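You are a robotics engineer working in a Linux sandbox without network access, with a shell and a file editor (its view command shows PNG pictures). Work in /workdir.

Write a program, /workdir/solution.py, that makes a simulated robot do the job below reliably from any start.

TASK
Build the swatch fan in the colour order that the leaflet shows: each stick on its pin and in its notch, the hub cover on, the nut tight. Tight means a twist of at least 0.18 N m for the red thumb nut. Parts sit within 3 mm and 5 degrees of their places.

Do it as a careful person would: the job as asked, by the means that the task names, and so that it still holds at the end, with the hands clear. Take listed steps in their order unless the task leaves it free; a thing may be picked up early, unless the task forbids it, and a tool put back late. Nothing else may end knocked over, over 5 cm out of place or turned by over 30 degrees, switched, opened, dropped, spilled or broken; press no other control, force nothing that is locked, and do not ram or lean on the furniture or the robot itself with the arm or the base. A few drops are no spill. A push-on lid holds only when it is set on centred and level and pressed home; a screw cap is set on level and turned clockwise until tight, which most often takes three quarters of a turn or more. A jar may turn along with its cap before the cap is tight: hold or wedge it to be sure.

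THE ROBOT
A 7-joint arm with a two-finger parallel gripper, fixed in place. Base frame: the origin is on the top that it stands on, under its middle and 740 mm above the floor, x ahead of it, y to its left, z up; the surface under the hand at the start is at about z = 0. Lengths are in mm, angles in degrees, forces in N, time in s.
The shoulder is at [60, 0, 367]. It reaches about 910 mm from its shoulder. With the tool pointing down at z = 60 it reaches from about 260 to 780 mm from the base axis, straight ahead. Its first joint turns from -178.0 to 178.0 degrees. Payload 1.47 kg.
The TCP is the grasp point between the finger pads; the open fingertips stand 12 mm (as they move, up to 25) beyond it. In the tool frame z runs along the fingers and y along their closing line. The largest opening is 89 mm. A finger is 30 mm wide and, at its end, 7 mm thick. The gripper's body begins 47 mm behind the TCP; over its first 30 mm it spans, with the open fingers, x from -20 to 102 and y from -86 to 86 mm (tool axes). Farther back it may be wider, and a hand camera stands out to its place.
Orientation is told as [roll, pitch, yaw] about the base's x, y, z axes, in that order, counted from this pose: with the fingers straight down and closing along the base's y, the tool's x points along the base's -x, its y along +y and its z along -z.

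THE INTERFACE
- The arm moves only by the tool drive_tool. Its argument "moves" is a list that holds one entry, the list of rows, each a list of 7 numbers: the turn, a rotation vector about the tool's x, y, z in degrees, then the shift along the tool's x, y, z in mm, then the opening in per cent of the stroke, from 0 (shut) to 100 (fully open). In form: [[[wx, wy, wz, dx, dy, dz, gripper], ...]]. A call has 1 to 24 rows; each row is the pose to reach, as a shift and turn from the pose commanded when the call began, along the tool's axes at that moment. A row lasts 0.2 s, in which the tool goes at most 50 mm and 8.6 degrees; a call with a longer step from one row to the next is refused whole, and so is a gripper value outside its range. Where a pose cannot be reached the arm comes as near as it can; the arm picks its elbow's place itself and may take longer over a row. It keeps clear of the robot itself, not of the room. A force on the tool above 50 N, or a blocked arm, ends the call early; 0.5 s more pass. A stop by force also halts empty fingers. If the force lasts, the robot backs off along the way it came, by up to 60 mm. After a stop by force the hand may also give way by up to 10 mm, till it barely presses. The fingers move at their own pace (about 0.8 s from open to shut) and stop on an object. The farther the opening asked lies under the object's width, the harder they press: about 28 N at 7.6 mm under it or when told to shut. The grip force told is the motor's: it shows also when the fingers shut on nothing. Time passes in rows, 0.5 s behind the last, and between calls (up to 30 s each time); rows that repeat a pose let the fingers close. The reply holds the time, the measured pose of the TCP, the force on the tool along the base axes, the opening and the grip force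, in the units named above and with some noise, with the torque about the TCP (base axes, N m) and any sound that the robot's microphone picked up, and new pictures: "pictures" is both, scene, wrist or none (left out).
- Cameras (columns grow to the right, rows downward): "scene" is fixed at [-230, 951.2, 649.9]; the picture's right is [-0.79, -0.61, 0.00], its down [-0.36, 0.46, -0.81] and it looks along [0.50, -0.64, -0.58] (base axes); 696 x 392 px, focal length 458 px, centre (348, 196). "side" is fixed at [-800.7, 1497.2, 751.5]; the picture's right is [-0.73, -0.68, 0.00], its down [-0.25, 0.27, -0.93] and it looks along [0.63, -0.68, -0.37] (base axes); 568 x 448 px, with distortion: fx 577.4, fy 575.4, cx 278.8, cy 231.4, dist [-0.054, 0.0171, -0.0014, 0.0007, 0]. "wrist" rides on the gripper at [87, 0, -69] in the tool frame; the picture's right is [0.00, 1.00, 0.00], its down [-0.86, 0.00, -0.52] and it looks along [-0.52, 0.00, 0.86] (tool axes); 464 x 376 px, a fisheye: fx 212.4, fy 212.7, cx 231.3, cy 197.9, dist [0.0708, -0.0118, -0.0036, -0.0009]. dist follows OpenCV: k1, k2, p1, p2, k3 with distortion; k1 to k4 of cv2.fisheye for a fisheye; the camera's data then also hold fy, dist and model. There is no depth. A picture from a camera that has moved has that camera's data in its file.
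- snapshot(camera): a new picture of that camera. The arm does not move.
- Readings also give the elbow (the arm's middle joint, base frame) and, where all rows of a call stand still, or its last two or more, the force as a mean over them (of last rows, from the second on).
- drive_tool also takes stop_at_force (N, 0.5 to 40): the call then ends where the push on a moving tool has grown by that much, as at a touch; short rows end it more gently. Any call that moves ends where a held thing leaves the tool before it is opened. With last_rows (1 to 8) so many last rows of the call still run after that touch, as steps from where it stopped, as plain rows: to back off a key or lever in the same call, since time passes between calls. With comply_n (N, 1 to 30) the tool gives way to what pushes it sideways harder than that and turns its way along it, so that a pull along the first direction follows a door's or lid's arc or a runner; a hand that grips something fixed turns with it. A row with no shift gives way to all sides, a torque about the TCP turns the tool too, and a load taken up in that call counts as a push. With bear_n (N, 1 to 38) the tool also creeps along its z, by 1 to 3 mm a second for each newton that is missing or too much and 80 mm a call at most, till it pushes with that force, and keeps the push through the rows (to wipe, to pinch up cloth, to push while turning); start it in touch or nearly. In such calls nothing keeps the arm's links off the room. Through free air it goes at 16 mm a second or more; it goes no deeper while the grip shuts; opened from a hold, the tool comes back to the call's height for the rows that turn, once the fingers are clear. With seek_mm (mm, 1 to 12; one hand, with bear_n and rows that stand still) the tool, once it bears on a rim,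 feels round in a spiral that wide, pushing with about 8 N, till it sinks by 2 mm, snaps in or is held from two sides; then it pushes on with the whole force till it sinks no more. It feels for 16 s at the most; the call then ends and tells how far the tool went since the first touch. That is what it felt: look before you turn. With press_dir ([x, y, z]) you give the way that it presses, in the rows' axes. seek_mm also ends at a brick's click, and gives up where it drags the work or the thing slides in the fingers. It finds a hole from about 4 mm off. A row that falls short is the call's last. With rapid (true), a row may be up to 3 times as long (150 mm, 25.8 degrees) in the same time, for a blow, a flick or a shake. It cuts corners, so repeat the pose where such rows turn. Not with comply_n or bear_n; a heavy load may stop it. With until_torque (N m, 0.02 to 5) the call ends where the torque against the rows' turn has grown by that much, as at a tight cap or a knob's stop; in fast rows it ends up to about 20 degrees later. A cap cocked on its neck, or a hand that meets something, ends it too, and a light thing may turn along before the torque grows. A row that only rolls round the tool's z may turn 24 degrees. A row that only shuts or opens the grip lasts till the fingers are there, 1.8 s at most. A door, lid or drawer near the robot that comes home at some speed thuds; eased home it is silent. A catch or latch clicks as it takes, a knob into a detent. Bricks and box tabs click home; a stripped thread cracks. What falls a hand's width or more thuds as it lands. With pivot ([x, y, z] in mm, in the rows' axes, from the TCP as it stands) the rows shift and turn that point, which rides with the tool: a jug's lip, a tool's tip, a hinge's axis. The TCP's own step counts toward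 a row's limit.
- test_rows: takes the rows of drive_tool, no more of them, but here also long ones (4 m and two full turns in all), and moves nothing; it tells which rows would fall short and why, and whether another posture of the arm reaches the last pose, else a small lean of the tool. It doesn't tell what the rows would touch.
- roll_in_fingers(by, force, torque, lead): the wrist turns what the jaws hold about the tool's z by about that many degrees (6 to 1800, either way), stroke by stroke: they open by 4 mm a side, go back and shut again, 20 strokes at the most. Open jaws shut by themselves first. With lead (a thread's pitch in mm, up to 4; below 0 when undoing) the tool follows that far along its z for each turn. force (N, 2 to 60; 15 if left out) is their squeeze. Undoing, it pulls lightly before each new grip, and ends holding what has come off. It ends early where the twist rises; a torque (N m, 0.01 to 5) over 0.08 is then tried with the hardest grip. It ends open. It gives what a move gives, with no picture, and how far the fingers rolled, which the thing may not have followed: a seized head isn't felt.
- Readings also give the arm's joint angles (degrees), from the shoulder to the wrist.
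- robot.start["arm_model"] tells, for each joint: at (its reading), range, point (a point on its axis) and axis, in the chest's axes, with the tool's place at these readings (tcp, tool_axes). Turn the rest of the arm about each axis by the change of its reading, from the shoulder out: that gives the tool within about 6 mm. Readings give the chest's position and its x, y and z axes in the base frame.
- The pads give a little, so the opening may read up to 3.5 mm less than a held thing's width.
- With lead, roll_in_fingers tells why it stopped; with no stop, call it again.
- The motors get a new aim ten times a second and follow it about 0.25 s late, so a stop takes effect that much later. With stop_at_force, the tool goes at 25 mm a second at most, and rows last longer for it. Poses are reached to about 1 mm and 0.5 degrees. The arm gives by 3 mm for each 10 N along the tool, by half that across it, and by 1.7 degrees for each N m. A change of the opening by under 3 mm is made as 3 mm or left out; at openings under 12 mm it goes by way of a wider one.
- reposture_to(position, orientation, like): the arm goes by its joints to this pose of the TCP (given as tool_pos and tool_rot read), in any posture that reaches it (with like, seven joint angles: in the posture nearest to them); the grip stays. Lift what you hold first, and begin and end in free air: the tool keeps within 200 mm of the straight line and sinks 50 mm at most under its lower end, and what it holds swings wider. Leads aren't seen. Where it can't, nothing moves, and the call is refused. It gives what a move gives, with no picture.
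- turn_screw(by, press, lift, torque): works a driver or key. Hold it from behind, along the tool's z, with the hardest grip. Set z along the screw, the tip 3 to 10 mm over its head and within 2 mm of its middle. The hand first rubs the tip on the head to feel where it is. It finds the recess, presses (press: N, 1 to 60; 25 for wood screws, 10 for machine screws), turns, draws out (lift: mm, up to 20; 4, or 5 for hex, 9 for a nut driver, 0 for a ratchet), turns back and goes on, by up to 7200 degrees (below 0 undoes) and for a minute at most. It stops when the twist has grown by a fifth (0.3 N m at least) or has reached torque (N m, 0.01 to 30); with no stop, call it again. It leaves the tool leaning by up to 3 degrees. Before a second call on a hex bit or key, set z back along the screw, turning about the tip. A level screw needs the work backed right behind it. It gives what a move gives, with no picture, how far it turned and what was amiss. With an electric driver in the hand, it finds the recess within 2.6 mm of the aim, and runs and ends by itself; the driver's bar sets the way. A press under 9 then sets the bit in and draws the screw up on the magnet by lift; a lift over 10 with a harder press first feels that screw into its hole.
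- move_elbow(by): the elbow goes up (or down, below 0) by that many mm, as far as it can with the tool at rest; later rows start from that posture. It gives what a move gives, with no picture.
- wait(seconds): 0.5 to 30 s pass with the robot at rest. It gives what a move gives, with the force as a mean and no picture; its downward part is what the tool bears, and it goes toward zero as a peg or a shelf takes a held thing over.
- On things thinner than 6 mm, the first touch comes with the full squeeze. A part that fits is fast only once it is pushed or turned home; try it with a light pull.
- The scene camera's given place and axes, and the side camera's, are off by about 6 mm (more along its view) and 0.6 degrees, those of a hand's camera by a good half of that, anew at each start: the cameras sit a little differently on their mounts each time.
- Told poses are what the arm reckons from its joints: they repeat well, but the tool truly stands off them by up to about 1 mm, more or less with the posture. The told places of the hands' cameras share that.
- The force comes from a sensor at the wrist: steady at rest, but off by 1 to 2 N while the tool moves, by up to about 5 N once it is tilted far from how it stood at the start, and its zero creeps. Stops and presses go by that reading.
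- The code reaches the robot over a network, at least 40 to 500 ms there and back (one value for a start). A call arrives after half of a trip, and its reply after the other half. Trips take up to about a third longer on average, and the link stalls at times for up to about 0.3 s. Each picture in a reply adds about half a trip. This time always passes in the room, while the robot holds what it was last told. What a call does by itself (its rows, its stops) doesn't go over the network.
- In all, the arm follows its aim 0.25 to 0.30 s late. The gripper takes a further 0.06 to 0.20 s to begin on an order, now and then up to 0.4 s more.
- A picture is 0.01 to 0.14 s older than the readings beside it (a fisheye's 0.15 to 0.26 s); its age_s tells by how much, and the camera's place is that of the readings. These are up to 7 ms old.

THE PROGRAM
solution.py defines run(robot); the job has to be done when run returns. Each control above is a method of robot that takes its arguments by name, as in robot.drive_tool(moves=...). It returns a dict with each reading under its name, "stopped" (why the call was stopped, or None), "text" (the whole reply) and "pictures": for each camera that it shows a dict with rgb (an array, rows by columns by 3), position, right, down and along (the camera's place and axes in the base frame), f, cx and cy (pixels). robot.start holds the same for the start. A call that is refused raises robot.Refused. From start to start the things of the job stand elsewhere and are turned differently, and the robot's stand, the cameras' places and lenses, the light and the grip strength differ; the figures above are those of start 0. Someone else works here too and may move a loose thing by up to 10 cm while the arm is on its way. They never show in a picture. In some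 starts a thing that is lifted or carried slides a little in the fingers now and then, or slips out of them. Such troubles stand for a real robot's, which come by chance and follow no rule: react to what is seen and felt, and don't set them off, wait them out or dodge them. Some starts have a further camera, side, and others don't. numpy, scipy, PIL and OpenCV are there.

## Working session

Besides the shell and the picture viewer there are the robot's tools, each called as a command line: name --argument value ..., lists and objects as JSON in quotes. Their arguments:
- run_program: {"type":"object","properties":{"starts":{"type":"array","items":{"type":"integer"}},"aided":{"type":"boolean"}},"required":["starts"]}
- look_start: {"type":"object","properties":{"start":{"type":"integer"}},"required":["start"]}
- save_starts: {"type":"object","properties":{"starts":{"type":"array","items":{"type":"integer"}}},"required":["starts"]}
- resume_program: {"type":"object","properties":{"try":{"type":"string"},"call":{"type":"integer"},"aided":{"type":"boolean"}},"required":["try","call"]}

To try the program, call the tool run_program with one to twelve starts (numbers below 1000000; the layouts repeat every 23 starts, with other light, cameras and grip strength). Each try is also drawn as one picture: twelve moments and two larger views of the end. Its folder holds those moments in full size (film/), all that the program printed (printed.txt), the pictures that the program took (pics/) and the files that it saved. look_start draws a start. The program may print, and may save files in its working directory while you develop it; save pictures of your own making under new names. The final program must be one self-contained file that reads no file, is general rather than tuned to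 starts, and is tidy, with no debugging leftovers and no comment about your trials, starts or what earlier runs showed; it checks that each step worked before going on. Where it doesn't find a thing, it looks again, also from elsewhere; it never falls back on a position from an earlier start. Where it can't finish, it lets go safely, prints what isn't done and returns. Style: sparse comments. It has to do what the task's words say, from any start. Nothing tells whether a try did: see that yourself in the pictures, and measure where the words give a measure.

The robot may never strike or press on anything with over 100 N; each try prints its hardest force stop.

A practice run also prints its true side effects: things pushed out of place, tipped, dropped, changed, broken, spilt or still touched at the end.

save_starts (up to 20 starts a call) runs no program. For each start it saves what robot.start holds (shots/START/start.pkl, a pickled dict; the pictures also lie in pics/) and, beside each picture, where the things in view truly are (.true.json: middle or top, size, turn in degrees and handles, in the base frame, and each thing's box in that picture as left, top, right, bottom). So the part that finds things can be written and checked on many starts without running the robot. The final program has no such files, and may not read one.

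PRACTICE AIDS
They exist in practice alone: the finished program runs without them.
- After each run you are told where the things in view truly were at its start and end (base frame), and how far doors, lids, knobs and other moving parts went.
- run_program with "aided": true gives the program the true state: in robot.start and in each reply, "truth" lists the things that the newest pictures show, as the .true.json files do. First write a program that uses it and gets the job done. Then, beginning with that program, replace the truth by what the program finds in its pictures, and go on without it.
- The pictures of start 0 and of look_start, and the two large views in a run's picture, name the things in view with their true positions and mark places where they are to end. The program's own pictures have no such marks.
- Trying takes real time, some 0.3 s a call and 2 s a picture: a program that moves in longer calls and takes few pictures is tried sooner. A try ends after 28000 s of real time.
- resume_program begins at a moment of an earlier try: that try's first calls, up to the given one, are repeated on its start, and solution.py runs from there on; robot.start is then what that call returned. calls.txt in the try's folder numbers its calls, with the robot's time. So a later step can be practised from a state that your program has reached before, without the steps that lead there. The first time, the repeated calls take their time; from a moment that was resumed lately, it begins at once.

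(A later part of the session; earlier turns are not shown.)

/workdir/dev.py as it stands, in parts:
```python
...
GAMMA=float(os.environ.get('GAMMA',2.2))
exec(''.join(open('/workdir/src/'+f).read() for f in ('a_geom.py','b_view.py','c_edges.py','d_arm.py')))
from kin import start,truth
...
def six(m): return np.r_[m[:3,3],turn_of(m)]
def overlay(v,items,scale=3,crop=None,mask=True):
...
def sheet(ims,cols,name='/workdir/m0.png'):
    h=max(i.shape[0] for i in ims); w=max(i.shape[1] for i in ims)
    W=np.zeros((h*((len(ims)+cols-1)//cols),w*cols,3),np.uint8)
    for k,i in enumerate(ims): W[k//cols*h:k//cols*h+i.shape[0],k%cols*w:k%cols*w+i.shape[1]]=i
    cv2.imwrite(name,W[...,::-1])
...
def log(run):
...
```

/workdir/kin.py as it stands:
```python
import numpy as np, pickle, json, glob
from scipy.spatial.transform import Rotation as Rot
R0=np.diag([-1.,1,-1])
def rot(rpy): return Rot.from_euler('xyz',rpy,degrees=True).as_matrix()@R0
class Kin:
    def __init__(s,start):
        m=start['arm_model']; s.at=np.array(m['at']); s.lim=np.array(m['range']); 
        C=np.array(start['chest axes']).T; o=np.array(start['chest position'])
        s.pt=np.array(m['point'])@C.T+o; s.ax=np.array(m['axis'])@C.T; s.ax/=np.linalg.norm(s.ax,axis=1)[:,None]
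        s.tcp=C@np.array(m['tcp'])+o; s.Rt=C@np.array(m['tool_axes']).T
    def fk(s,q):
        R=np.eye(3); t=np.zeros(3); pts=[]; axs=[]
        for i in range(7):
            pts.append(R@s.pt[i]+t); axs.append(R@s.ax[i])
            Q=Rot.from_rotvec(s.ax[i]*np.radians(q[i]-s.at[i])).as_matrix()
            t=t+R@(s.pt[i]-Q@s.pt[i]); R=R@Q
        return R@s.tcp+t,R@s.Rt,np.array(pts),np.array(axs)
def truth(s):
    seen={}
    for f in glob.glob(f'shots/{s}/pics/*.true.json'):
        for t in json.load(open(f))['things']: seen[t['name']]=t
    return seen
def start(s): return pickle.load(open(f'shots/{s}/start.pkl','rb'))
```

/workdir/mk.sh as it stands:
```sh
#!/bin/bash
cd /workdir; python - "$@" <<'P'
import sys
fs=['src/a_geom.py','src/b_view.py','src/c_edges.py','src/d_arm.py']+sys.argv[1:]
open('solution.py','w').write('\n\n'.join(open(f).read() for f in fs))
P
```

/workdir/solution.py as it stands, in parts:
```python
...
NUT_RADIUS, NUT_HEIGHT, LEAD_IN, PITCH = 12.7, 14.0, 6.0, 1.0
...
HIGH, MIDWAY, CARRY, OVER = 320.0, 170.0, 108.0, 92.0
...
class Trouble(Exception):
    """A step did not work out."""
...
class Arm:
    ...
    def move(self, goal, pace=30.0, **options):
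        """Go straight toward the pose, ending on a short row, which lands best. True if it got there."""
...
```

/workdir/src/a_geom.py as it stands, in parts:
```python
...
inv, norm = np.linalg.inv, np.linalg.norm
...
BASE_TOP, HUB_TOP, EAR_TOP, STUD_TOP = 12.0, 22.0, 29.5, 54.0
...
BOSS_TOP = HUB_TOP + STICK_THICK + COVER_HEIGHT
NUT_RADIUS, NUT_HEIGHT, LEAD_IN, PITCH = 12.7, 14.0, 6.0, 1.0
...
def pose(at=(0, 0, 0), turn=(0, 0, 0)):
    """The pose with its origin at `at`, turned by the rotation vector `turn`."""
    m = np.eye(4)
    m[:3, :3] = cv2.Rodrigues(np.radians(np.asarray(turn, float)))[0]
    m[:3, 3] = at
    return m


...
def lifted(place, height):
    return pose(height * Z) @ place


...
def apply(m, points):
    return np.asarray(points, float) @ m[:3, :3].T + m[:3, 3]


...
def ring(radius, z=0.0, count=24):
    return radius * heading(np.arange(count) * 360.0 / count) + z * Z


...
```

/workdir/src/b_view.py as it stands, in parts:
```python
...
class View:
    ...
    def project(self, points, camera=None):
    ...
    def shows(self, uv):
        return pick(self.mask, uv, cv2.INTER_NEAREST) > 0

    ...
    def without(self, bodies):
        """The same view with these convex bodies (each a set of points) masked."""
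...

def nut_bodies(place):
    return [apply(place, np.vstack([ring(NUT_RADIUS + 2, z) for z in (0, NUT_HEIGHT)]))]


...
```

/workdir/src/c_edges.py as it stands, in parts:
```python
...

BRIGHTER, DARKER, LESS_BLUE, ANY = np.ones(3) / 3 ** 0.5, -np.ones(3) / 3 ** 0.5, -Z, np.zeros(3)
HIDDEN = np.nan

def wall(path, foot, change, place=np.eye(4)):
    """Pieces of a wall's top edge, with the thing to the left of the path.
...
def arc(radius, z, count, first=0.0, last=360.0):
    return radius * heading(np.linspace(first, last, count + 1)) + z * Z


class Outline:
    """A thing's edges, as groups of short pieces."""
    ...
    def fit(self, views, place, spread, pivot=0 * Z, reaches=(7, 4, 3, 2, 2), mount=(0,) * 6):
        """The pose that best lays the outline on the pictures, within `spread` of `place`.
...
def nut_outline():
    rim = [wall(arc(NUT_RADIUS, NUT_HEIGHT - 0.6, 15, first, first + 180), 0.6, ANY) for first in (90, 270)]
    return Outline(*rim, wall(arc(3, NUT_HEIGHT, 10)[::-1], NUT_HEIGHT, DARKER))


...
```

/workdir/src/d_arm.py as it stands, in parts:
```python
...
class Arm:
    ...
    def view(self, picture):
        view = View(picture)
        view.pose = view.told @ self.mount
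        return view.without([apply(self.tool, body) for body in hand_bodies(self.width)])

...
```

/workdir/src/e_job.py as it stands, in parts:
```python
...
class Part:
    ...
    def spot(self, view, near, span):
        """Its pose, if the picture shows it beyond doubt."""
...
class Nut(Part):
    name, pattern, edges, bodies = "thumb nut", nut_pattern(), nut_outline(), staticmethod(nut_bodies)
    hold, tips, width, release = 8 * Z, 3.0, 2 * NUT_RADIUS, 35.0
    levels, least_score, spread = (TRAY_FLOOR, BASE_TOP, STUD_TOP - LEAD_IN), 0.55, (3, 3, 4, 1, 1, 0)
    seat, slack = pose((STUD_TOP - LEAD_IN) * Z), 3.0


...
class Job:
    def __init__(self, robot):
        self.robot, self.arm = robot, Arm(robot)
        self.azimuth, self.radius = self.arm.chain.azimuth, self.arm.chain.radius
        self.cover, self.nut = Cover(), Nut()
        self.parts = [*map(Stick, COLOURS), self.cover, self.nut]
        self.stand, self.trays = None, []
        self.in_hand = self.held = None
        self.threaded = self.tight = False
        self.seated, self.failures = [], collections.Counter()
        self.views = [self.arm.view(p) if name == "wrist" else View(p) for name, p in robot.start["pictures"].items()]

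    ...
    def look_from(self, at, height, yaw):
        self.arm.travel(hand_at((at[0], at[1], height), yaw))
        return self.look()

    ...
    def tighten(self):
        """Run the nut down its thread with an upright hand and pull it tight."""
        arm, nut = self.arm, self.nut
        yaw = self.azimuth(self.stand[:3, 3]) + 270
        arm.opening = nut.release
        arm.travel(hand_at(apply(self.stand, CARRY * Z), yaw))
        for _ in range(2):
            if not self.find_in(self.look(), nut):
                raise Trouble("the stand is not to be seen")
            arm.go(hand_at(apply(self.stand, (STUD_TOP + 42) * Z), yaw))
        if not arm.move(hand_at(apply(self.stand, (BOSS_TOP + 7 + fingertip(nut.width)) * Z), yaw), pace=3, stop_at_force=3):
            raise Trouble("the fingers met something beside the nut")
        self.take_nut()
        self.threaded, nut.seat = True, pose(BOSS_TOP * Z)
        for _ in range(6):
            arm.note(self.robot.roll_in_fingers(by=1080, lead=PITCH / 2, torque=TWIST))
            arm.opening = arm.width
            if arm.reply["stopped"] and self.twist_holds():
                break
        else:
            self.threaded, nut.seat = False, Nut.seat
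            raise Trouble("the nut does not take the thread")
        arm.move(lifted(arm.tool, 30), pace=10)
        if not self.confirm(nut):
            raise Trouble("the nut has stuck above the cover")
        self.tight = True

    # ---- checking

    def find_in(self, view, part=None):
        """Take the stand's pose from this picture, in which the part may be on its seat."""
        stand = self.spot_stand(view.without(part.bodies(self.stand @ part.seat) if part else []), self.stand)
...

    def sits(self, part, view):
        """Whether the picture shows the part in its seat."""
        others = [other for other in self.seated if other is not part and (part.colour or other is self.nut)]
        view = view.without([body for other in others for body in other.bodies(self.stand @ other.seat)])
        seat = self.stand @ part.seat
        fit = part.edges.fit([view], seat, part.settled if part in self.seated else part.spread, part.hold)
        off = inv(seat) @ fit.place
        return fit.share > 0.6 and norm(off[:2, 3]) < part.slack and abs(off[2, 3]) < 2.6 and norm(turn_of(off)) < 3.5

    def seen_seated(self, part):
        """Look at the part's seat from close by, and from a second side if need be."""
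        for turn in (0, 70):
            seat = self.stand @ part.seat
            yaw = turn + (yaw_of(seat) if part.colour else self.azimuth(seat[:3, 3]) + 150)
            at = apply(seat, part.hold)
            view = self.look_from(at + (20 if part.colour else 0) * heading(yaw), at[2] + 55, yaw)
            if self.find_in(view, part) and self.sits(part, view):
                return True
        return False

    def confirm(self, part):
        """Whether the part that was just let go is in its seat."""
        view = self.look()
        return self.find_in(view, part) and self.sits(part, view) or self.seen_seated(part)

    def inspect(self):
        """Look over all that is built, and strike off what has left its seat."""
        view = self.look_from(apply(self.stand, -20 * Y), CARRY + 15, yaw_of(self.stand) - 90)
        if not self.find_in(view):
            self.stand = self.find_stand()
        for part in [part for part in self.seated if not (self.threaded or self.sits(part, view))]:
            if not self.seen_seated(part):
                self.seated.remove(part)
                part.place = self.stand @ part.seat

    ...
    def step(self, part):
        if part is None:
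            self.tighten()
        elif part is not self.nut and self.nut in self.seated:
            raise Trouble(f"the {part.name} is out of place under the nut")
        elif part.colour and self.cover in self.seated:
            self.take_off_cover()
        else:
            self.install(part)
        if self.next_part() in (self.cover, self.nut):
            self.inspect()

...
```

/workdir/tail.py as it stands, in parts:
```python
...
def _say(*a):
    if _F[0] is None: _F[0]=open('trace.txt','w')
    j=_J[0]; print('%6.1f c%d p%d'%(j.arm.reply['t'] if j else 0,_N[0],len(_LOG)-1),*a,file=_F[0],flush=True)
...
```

View /workdir/m0.png

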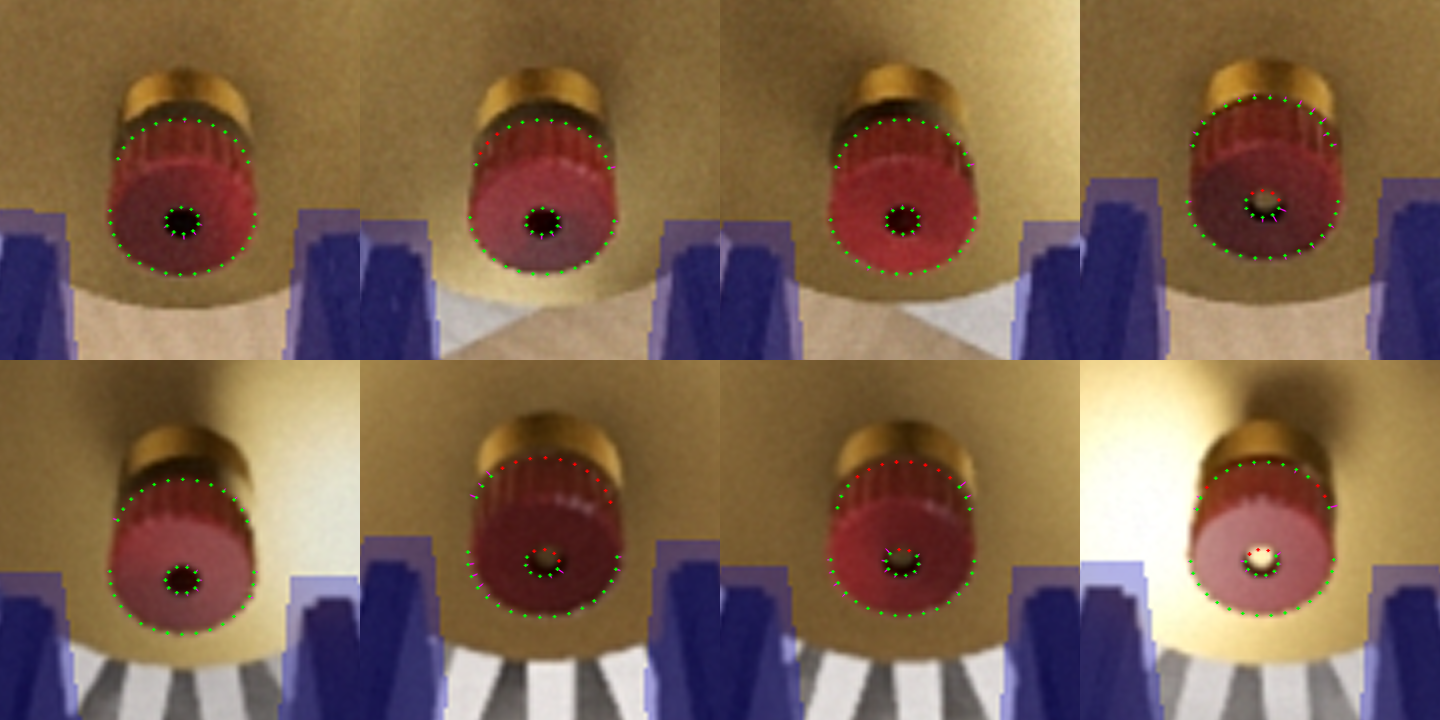

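```bash
cd /workdir && python - <<'E'
p='src/c_edges.py'; s=open(p).read()
s=s.replace('''BRIGHTER, DARKER, LESS_BLUE, ANY = np.ones(3) / 3 ** 0.5, -np.ones(3) / 3 ** 0.5, -Z, np.zeros(3)
''','''BRIGHTER, DARKER, ANY = np.ones(3) / 3 ** 0.5, -np.ones(3) / 3 ** 0.5, np.zeros(3)
LESS_BLUE, LESS_RED = -Z, 1.6 * Y - X
''').replace("first, first + 180), 0.6, ANY)","first, first + 180), 0.6, LESS_RED)")
open(p,'w').write(s)
E
cat > t1.py <<'E'
exec(open('dev.py').read())
exec(open('src/e_job.py').read())
A=log('020_start0'); B=log('020_start2'); C=log('019'); nut=Nut()
ims=[]
for v,z in [(A[i],48) for i in (76,77,78)]+[(A[81],42)]+[(B[76],48)]+[(B[i],42) for i in (79,80,81)]+[(C[21],48),(C[24],42),(C[25],42)]:
    out=[]
    for zz in (z,90-z):
        seat=v.stand@pose(zz*Z)
        f=nut.edges.fit([v],seat,nut.spread if zz==48 else nut.settled,nut.hold); out.append(np.r_[f.share,six(inv(seat)@f.place)[:3]])
    print(z,*out)
    ims.append(overlay(v,[(nut.edges,v.stand@pose(z*Z))],4,(apply(v.stand,50*Z),90,90)))
for L in (A,B,C):
  for i,v in enumerate(L):
    t=[t for n,t in v.truth.items() if 'nut' in n]
    if not t: continue
    c=np.array(t[0]['centre'])-7*Z
    if norm(c-v.pose[:3,3])>260 or not v.shows(v.project(c[None]))[0] or (v.held is None and c[2]>40): continue
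    if v.held is not None and v.width>20 and v.width<26.5:
        f=nut.edges.fit([v],v.tool@v.held,nut.play,nut.hold); print(i,'held %.2f'%f.share,f.place[:3,3]-c); ims.append(overlay(v,[(nut.edges,f.place)],4,(c+7*Z,90,90)))
    else:
        m=nut.spot(v,c,100); f=nut.edges.fit([v],pose(c),nut.spread,nut.hold); print(i,round(norm(c-v.pose[:3,3])),None if m is None else m[:3,3]-c,'%.2f'%f.share,f.place[:3,3]-c)
sheet(ims,6)
E
python t1.py
```

```text
48 [0.88 0.15 1.3  2.95] [ 0.43  0.38 -3.12  2.17]
48 [0.86 0.59 0.69 1.9 ] [ 0.61 -1.52 -2.37  2.62]
48 [ 0.84 -0.62  1.55  2.28] [ 0.47  1.52 -1.83  2.57]
42 [ 0.68  0.74 -0.55  0.87] [ 0.7   0.72  0.16 -4.14]
48 [ 0.93  0.08 -1.26  1.99] [ 0.56 -1.53  2.2   2.31]
42 [ 0.48 -0.5   0.27  0.43] [ 0.29 -1.78  1.46  4.76]
42 [ 0.68  0.01 -0.39  1.06] [ 0.77 -0.57 -2.17 -2.6 ]
42 [0.7  0.16 0.11 0.64] [ 0.72  0.81 -0.31 -4.37]
48 [ 0.98 -0.58  0.31  1.27] [ 0.78  3.51 -1.39  3.92]
42 [ 0.77  0.46 -0.13  1.16] [ 0.59  0.47  0.   -4.8 ]
42 [ 0.79 -0.52  0.43  1.66] [ 0.88 -1.38  0.18 -2.62]
18 235 [-3.82 -4.68  5.94] 1.00 [-3.16 -3.79  4.98]
19 243 [-5.51 -4.29  4.96] 1.00 [-4.02 -2.99  3.84]
28 203 [-3.98 -2.05  5.86] 1.00 [-3.64 -1.83  5.37]
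30 243 [-6.27  0.55  5.28] 1.00 [-3.72  0.73  2.54]
43 257 [-2.88 -5.94  5.75] 1.00 [-1.9  -4.29  4.34]
46 241 [-8.13  4.34  5.04] 0.91 [-3.7   2.21  2.2 ]
47 252 [-7.71  4.15  5.68] 0.93 [-3.79  2.27  2.72]
51 236 [-8.35  4.01  5.13] 0.96 [-4.45  2.4   2.83]
52 247 [-8.27  3.84  5.73] 0.96 [-4.47  2.14  3.12]
53 217 [-4.05 -3.4   5.91] 1.00 [-3.5  -2.85  5.12]
54 227 [-5.52 -2.94  4.57] 0.98 [-4.12 -2.01  3.5 ]
56 239 [-8.21  4.16  5.16] 1.00 [-4.39  2.26  2.57]
57 249 [-6.74  3.27  5.19] 1.00 [-3.46  1.83  2.76]
72 164 [0.49 0.68 5.26] 1.00 [0.39 0.59 4.69]
73 155 [2.54 2.07 3.88] 1.00 [2.31 1.89 3.5 ]
74 held 0.90 [0.15 1.11 1.31]
75 held 0.87 [0.36 0.5  0.74]
11 234 [ 0.34 -0.89  6.37] 1.00 [ 0.34 -0.89  6.37]
18 170 [0.12 1.68 4.71] 0.83 [0.18 1.3  3.47]
19 130 [-1.45  0.51  3.5 ] 0.79 [-1.34  0.47  3.17]
28 195 [-1.24  2.95  4.07] 1.00 [-1.06  2.64  3.56]
29 162 [-2.25  1.44  2.68] 0.98 [-2.27  1.43  2.7 ]
33 156 None 0.50 [-3.27 -1.81  1.88]
34 124 [-0.7  -0.07  0.79] 0.81 [-0.71 -0.07  0.79]
43 161 None 0.40 [-1.66 -2.89  2.86]
44 125 [-0.94 -0.45  3.79] 0.86 [-0.94 -0.45  3.78]
53 179 [-0.59  2.05  3.73] 1.00 [-0.6   2.08  3.78]
54 144 [-1.82  1.2   2.53] 0.93 [-1.83  1.21  2.54]
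72 152 [-1.77 -0.06  4.61] 0.98 [-1.76 -0.05  4.6 ]
73 156 [-2.58  0.22  3.11] 0.97 [-2.61  0.22  3.15]
74 held 0.87 [ 0.63 -0.45  1.46]
75 held 0.90 [ 0.36 -0.12  1.21]
17 191 [1.45 1.65 3.34] 1.00 [1.5  1.68 3.42]
18 146 [1.09 0.86 1.52] 1.00 [1.17 0.91 1.59]
19 held 1.00 [-0.2  -0.27  0.46]
20 held 1.00 [-0.39  0.09  0.34]
```

View /workdir/m0.png

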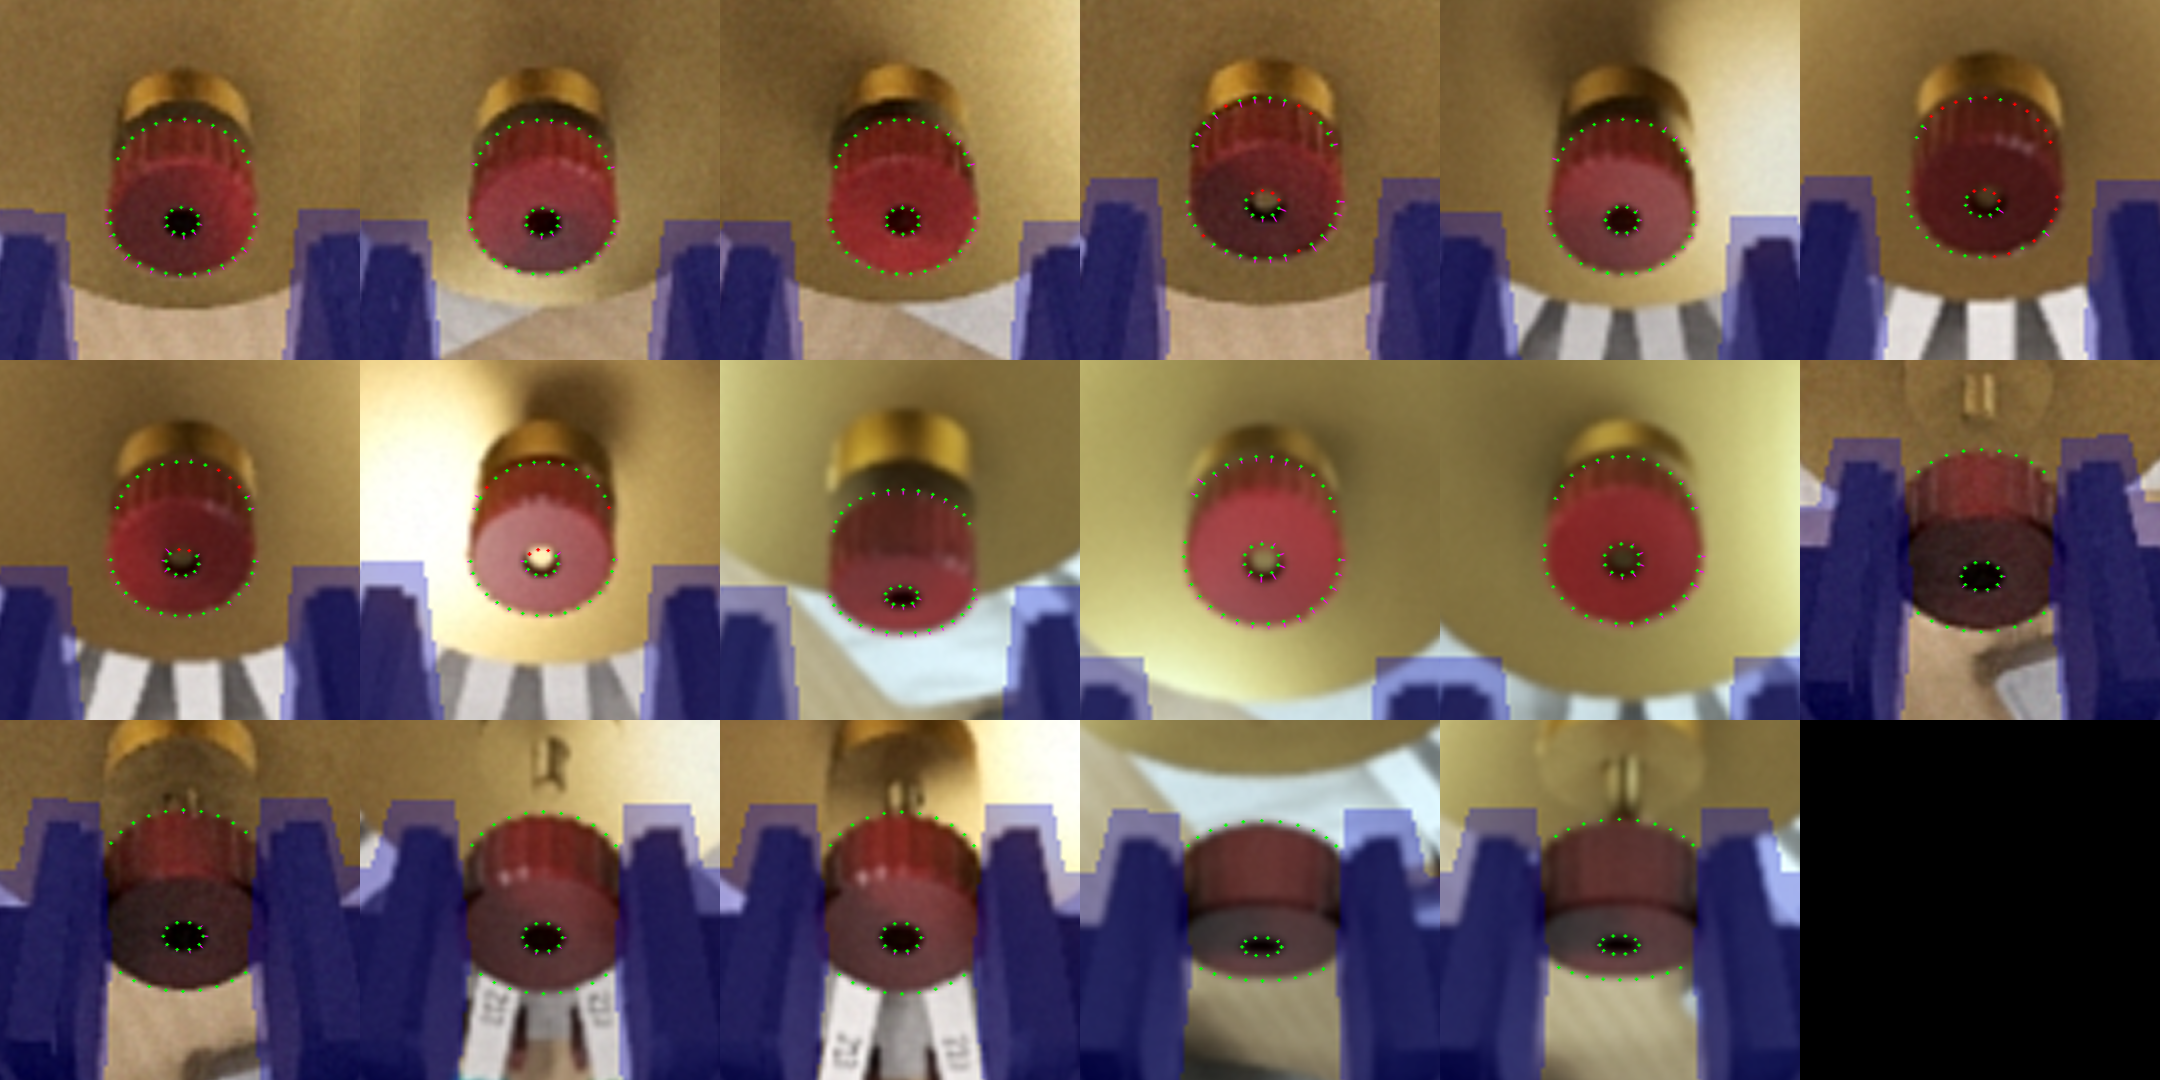

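```bash
cd /workdir && python - <<'E'
p='src/c_edges.py'; s=open(p).read()
s=s.replace('''BRIGHTER, DARKER, ANY = np.ones(3) / 3 ** 0.5, -np.ones(3) / 3 ** 0.5, np.zeros(3)
LESS_BLUE, LESS_RED = -Z, 1.6 * Y - X
''','''BRIGHTER, DARKER, LESS_BLUE, ANY = np.ones(3) / 3 ** 0.5, -np.ones(3) / 3 ** 0.5, -Z, np.zeros(3)
''')
s=s.replace('''    rim = [wall(arc(NUT_RADIUS, NUT_HEIGHT - 0.6, 15, first, first + 180), 0.6, LESS_RED) for first in (90, 270)]
    return Outline(*rim, wall(arc(3, NUT_HEIGHT, 10)[::-1], NUT_HEIGHT, DARKER))
''','''    return Outline(wall(arc(NUT_RADIUS, NUT_HEIGHT - 0.6, 30), 0.6, ANY),
                   wall(arc(3, NUT_HEIGHT, 10)[::-1], NUT_HEIGHT, DARKER))
''')
open(p,'w').write(s)
p='src/b_view.py'; s=open(p).read()
s=s.replace('''def nut_bodies(place):
    return [apply(place, np.vstack([ring(NUT_RADIUS + 2, z) for z in (0, NUT_HEIGHT)]))]
''','''def nut_bodies(place, radius=NUT_RADIUS + 2):
    return [apply(place, np.vstack([ring(radius, z) for z in (0, NUT_HEIGHT)]))]
''')
s+='''

def nut_height(view, stand):
    """The height on the stud at which the nut best covers what is red there; infinite if it isn't on it."""
    heights = np.arange(BOSS_TOP - 3, STUD_TOP + 3, 0.5)
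    around, *covered = (view.mask > view.without(bodies).mask for bodies in [
        nut_bodies(lifted(stand, BOSS_TOP - 3), 18) + nut_bodies(lifted(stand, STUD_TOP + 3), 18),
        *(nut_bodies(lifted(stand, z), NUT_RADIUS) for z in heights)])
    red = around & ((view.tones - view.white) @ [1, -1, 0] > 0.05)
    overlaps = [(red & area).sum() / ((red | area).sum() + 1) for area in covered]
    return heights[np.argmax(overlaps)] if max(overlaps) > 0.65 else np.inf
'''
open(p,'w').write(s)
E
cat > t1.py <<'E'
exec(open('dev.py').read().replace("exec(''.join(open('/workdir/src/'+f).read()","exec(''.join(open('/workdir/src/'+f).read().replace('return heights[np.argmax(overlaps)] if max(overlaps) > 0.65 else np.inf','return heights[np.argmax(overlaps)],round(max(overlaps),2),red')"))
exec(open('src/e_job.py').read())
A=log('020_start0'); B=log('020_start2'); C=log('019'); nut=Nut()
ims=[]
for v,z in [(A[i],48) for i in (76,77,78,79,80)]+[(A[81],42)]+[(B[i],48) for i in (76,77,78)]+[(B[i],42) for i in (79,80,81)]+[(C[21],48),(C[22],48),(C[23],48),(C[24],42),(C[25],42),(C[26],42),(A[69],0),(A[68],0),(B[69],0),(A[63],0)]:
    t0=time.time(); h,o,red=nut_height(v,v.stand); print(z,h,o,round(time.time()-t0,2))
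    v.rgb=v.rgb.copy(); v.rgb[red]+=[0,0,90]
    ims.append(overlay(v,[],3,(apply(v.stand,50*Z),80,80)))
sheet(ims,8)
E
python t1.py
```

```text
48 47.5 0.97 0.02
48 46.5 0.96 0.01
48 47.5 0.96 0.01
48 39.0 0.3 0.01
48 39.0 0.29 0.01
42 41.5 0.92 0.01
48 46.5 0.95 0.01
48 46.0 0.96 0.01
48 46.5 0.93 0.01
42 41.5 0.9 0.01
42 41.5 0.93 0.01
42 40.0 0.9 0.01
48 48.0 0.94 0.01
48 39.0 0.41 0.01
48 39.0 0.33 0.01
42 43.0 0.9 0.01
42 42.0 0.94 0.01
42 41.0 0.93 0.01
0 39.0 0.0 0.01
0 39.0 0.0 0.01
0 39.0 0.0 0.01
0 56.5 0.44 0.01
```

View /workdir/m0.png

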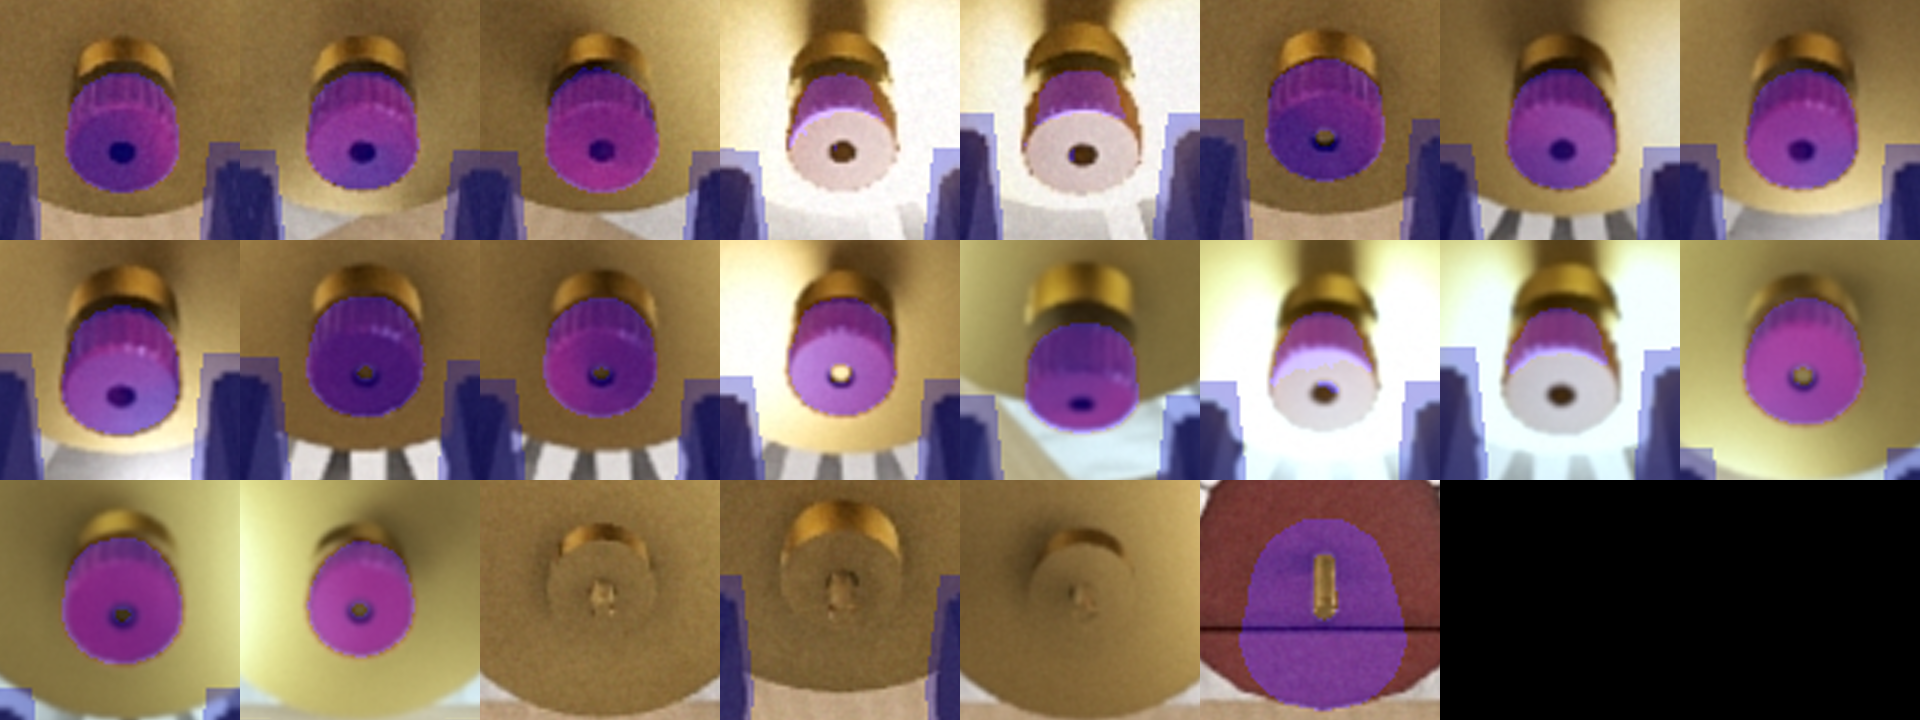

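```bash
cd /workdir && python - <<'E'
p='src/e_job.py'; s=open(p).read()
s=s.replace('''        self.threaded, nut.seat = True, pose(BOSS_TOP * Z)
''','').replace('''            self.threaded, nut.seat = False, Nut.seat
''','')
s=s.replace('''        arm.move(lifted(arm.tool, 30), pace=10)
        if not self.confirm(nut):
            raise Trouble("the nut has stuck above the cover")
        self.tight = True
''','''        arm.move(lifted(arm.tool, 30), pace=10)
        nut.seat = pose(BOSS_TOP * Z)
        try:
            self.tight = self.confirm(nut)
        finally:
            nut.seat = Nut.seat
        if not self.tight:
            raise Trouble("the nut has stuck above the cover")
''')
s=s.replace('''        self.threaded = self.tight = False
        self.seated, self.failures = [], collections.Counter()
''','''        self.seated, self.tight, self.failures = [], False, collections.Counter()
''')
a=s.index('    def sits(self'); b=s.index('        fit = part.edges.fit([view], seat, part.settled')
s=s[:a]+'''    def sits(self, part, view):
        """Whether the picture shows the part in its seat."""
        seat = self.stand @ part.seat
        if part is self.nut:
            return nut_height(view, self.stand) < seat[2, 3] + 2.6
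        others = [other for other in self.seated if other is not part and (part.colour or other is self.nut)]
        view = view.without([body for other in others for body in other.bodies(self.stand @ other.seat)])
'''+s[b:]
s=s.replace('''and from a second side if need be."""
        for turn in (0, 70):''','''and from other sides if need be."""
        for turn in (0, 70, -70):''')
s=s.replace('''        for part in [part for part in self.seated if not (self.threaded or self.sits(part, view))]:
''','''        free = [self.nut] if self.nut in self.seated else self.seated
        for part in [part for part in free if not self.sits(part, view)]:
''')
s=s.replace('''        elif part is not self.nut and self.nut in self.seated:
            raise Trouble(f"the {part.name} is out of place under the nut")
''','')
s=s.replace("    seat, slack = pose((STUD_TOP - LEAD_IN) * Z), 3.0\n","    seat = pose((STUD_TOP - LEAD_IN) * Z)\n")
s=s.replace("(part.colour or other is self.nut)]","part.colour]")
s=s.replace("self.look_from(apply(self.stand, -20 * Y), CARRY + 15,","self.look_from(apply(self.stand, -20 * Y), CARRY + 30,")
open(p,'w').write(s)
E
cat > quick.py <<'E'
_run=run
def run(robot):
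    class R:
        def __getattr__(s,k): return getattr(robot,k)
        def roll_in_fingers(s,**k):
            r=robot.roll_in_fingers(**dict(k,by=100)); _say('rolled',r['joint angles']); _J[0].tight=True; raise Trouble('quick end')
    _run(R())
E
./mk.sh src/e_job.py tail.py quick.py && python -c "import ast;ast.parse(open('solution.py').read())"
```

```text
(no output)
```

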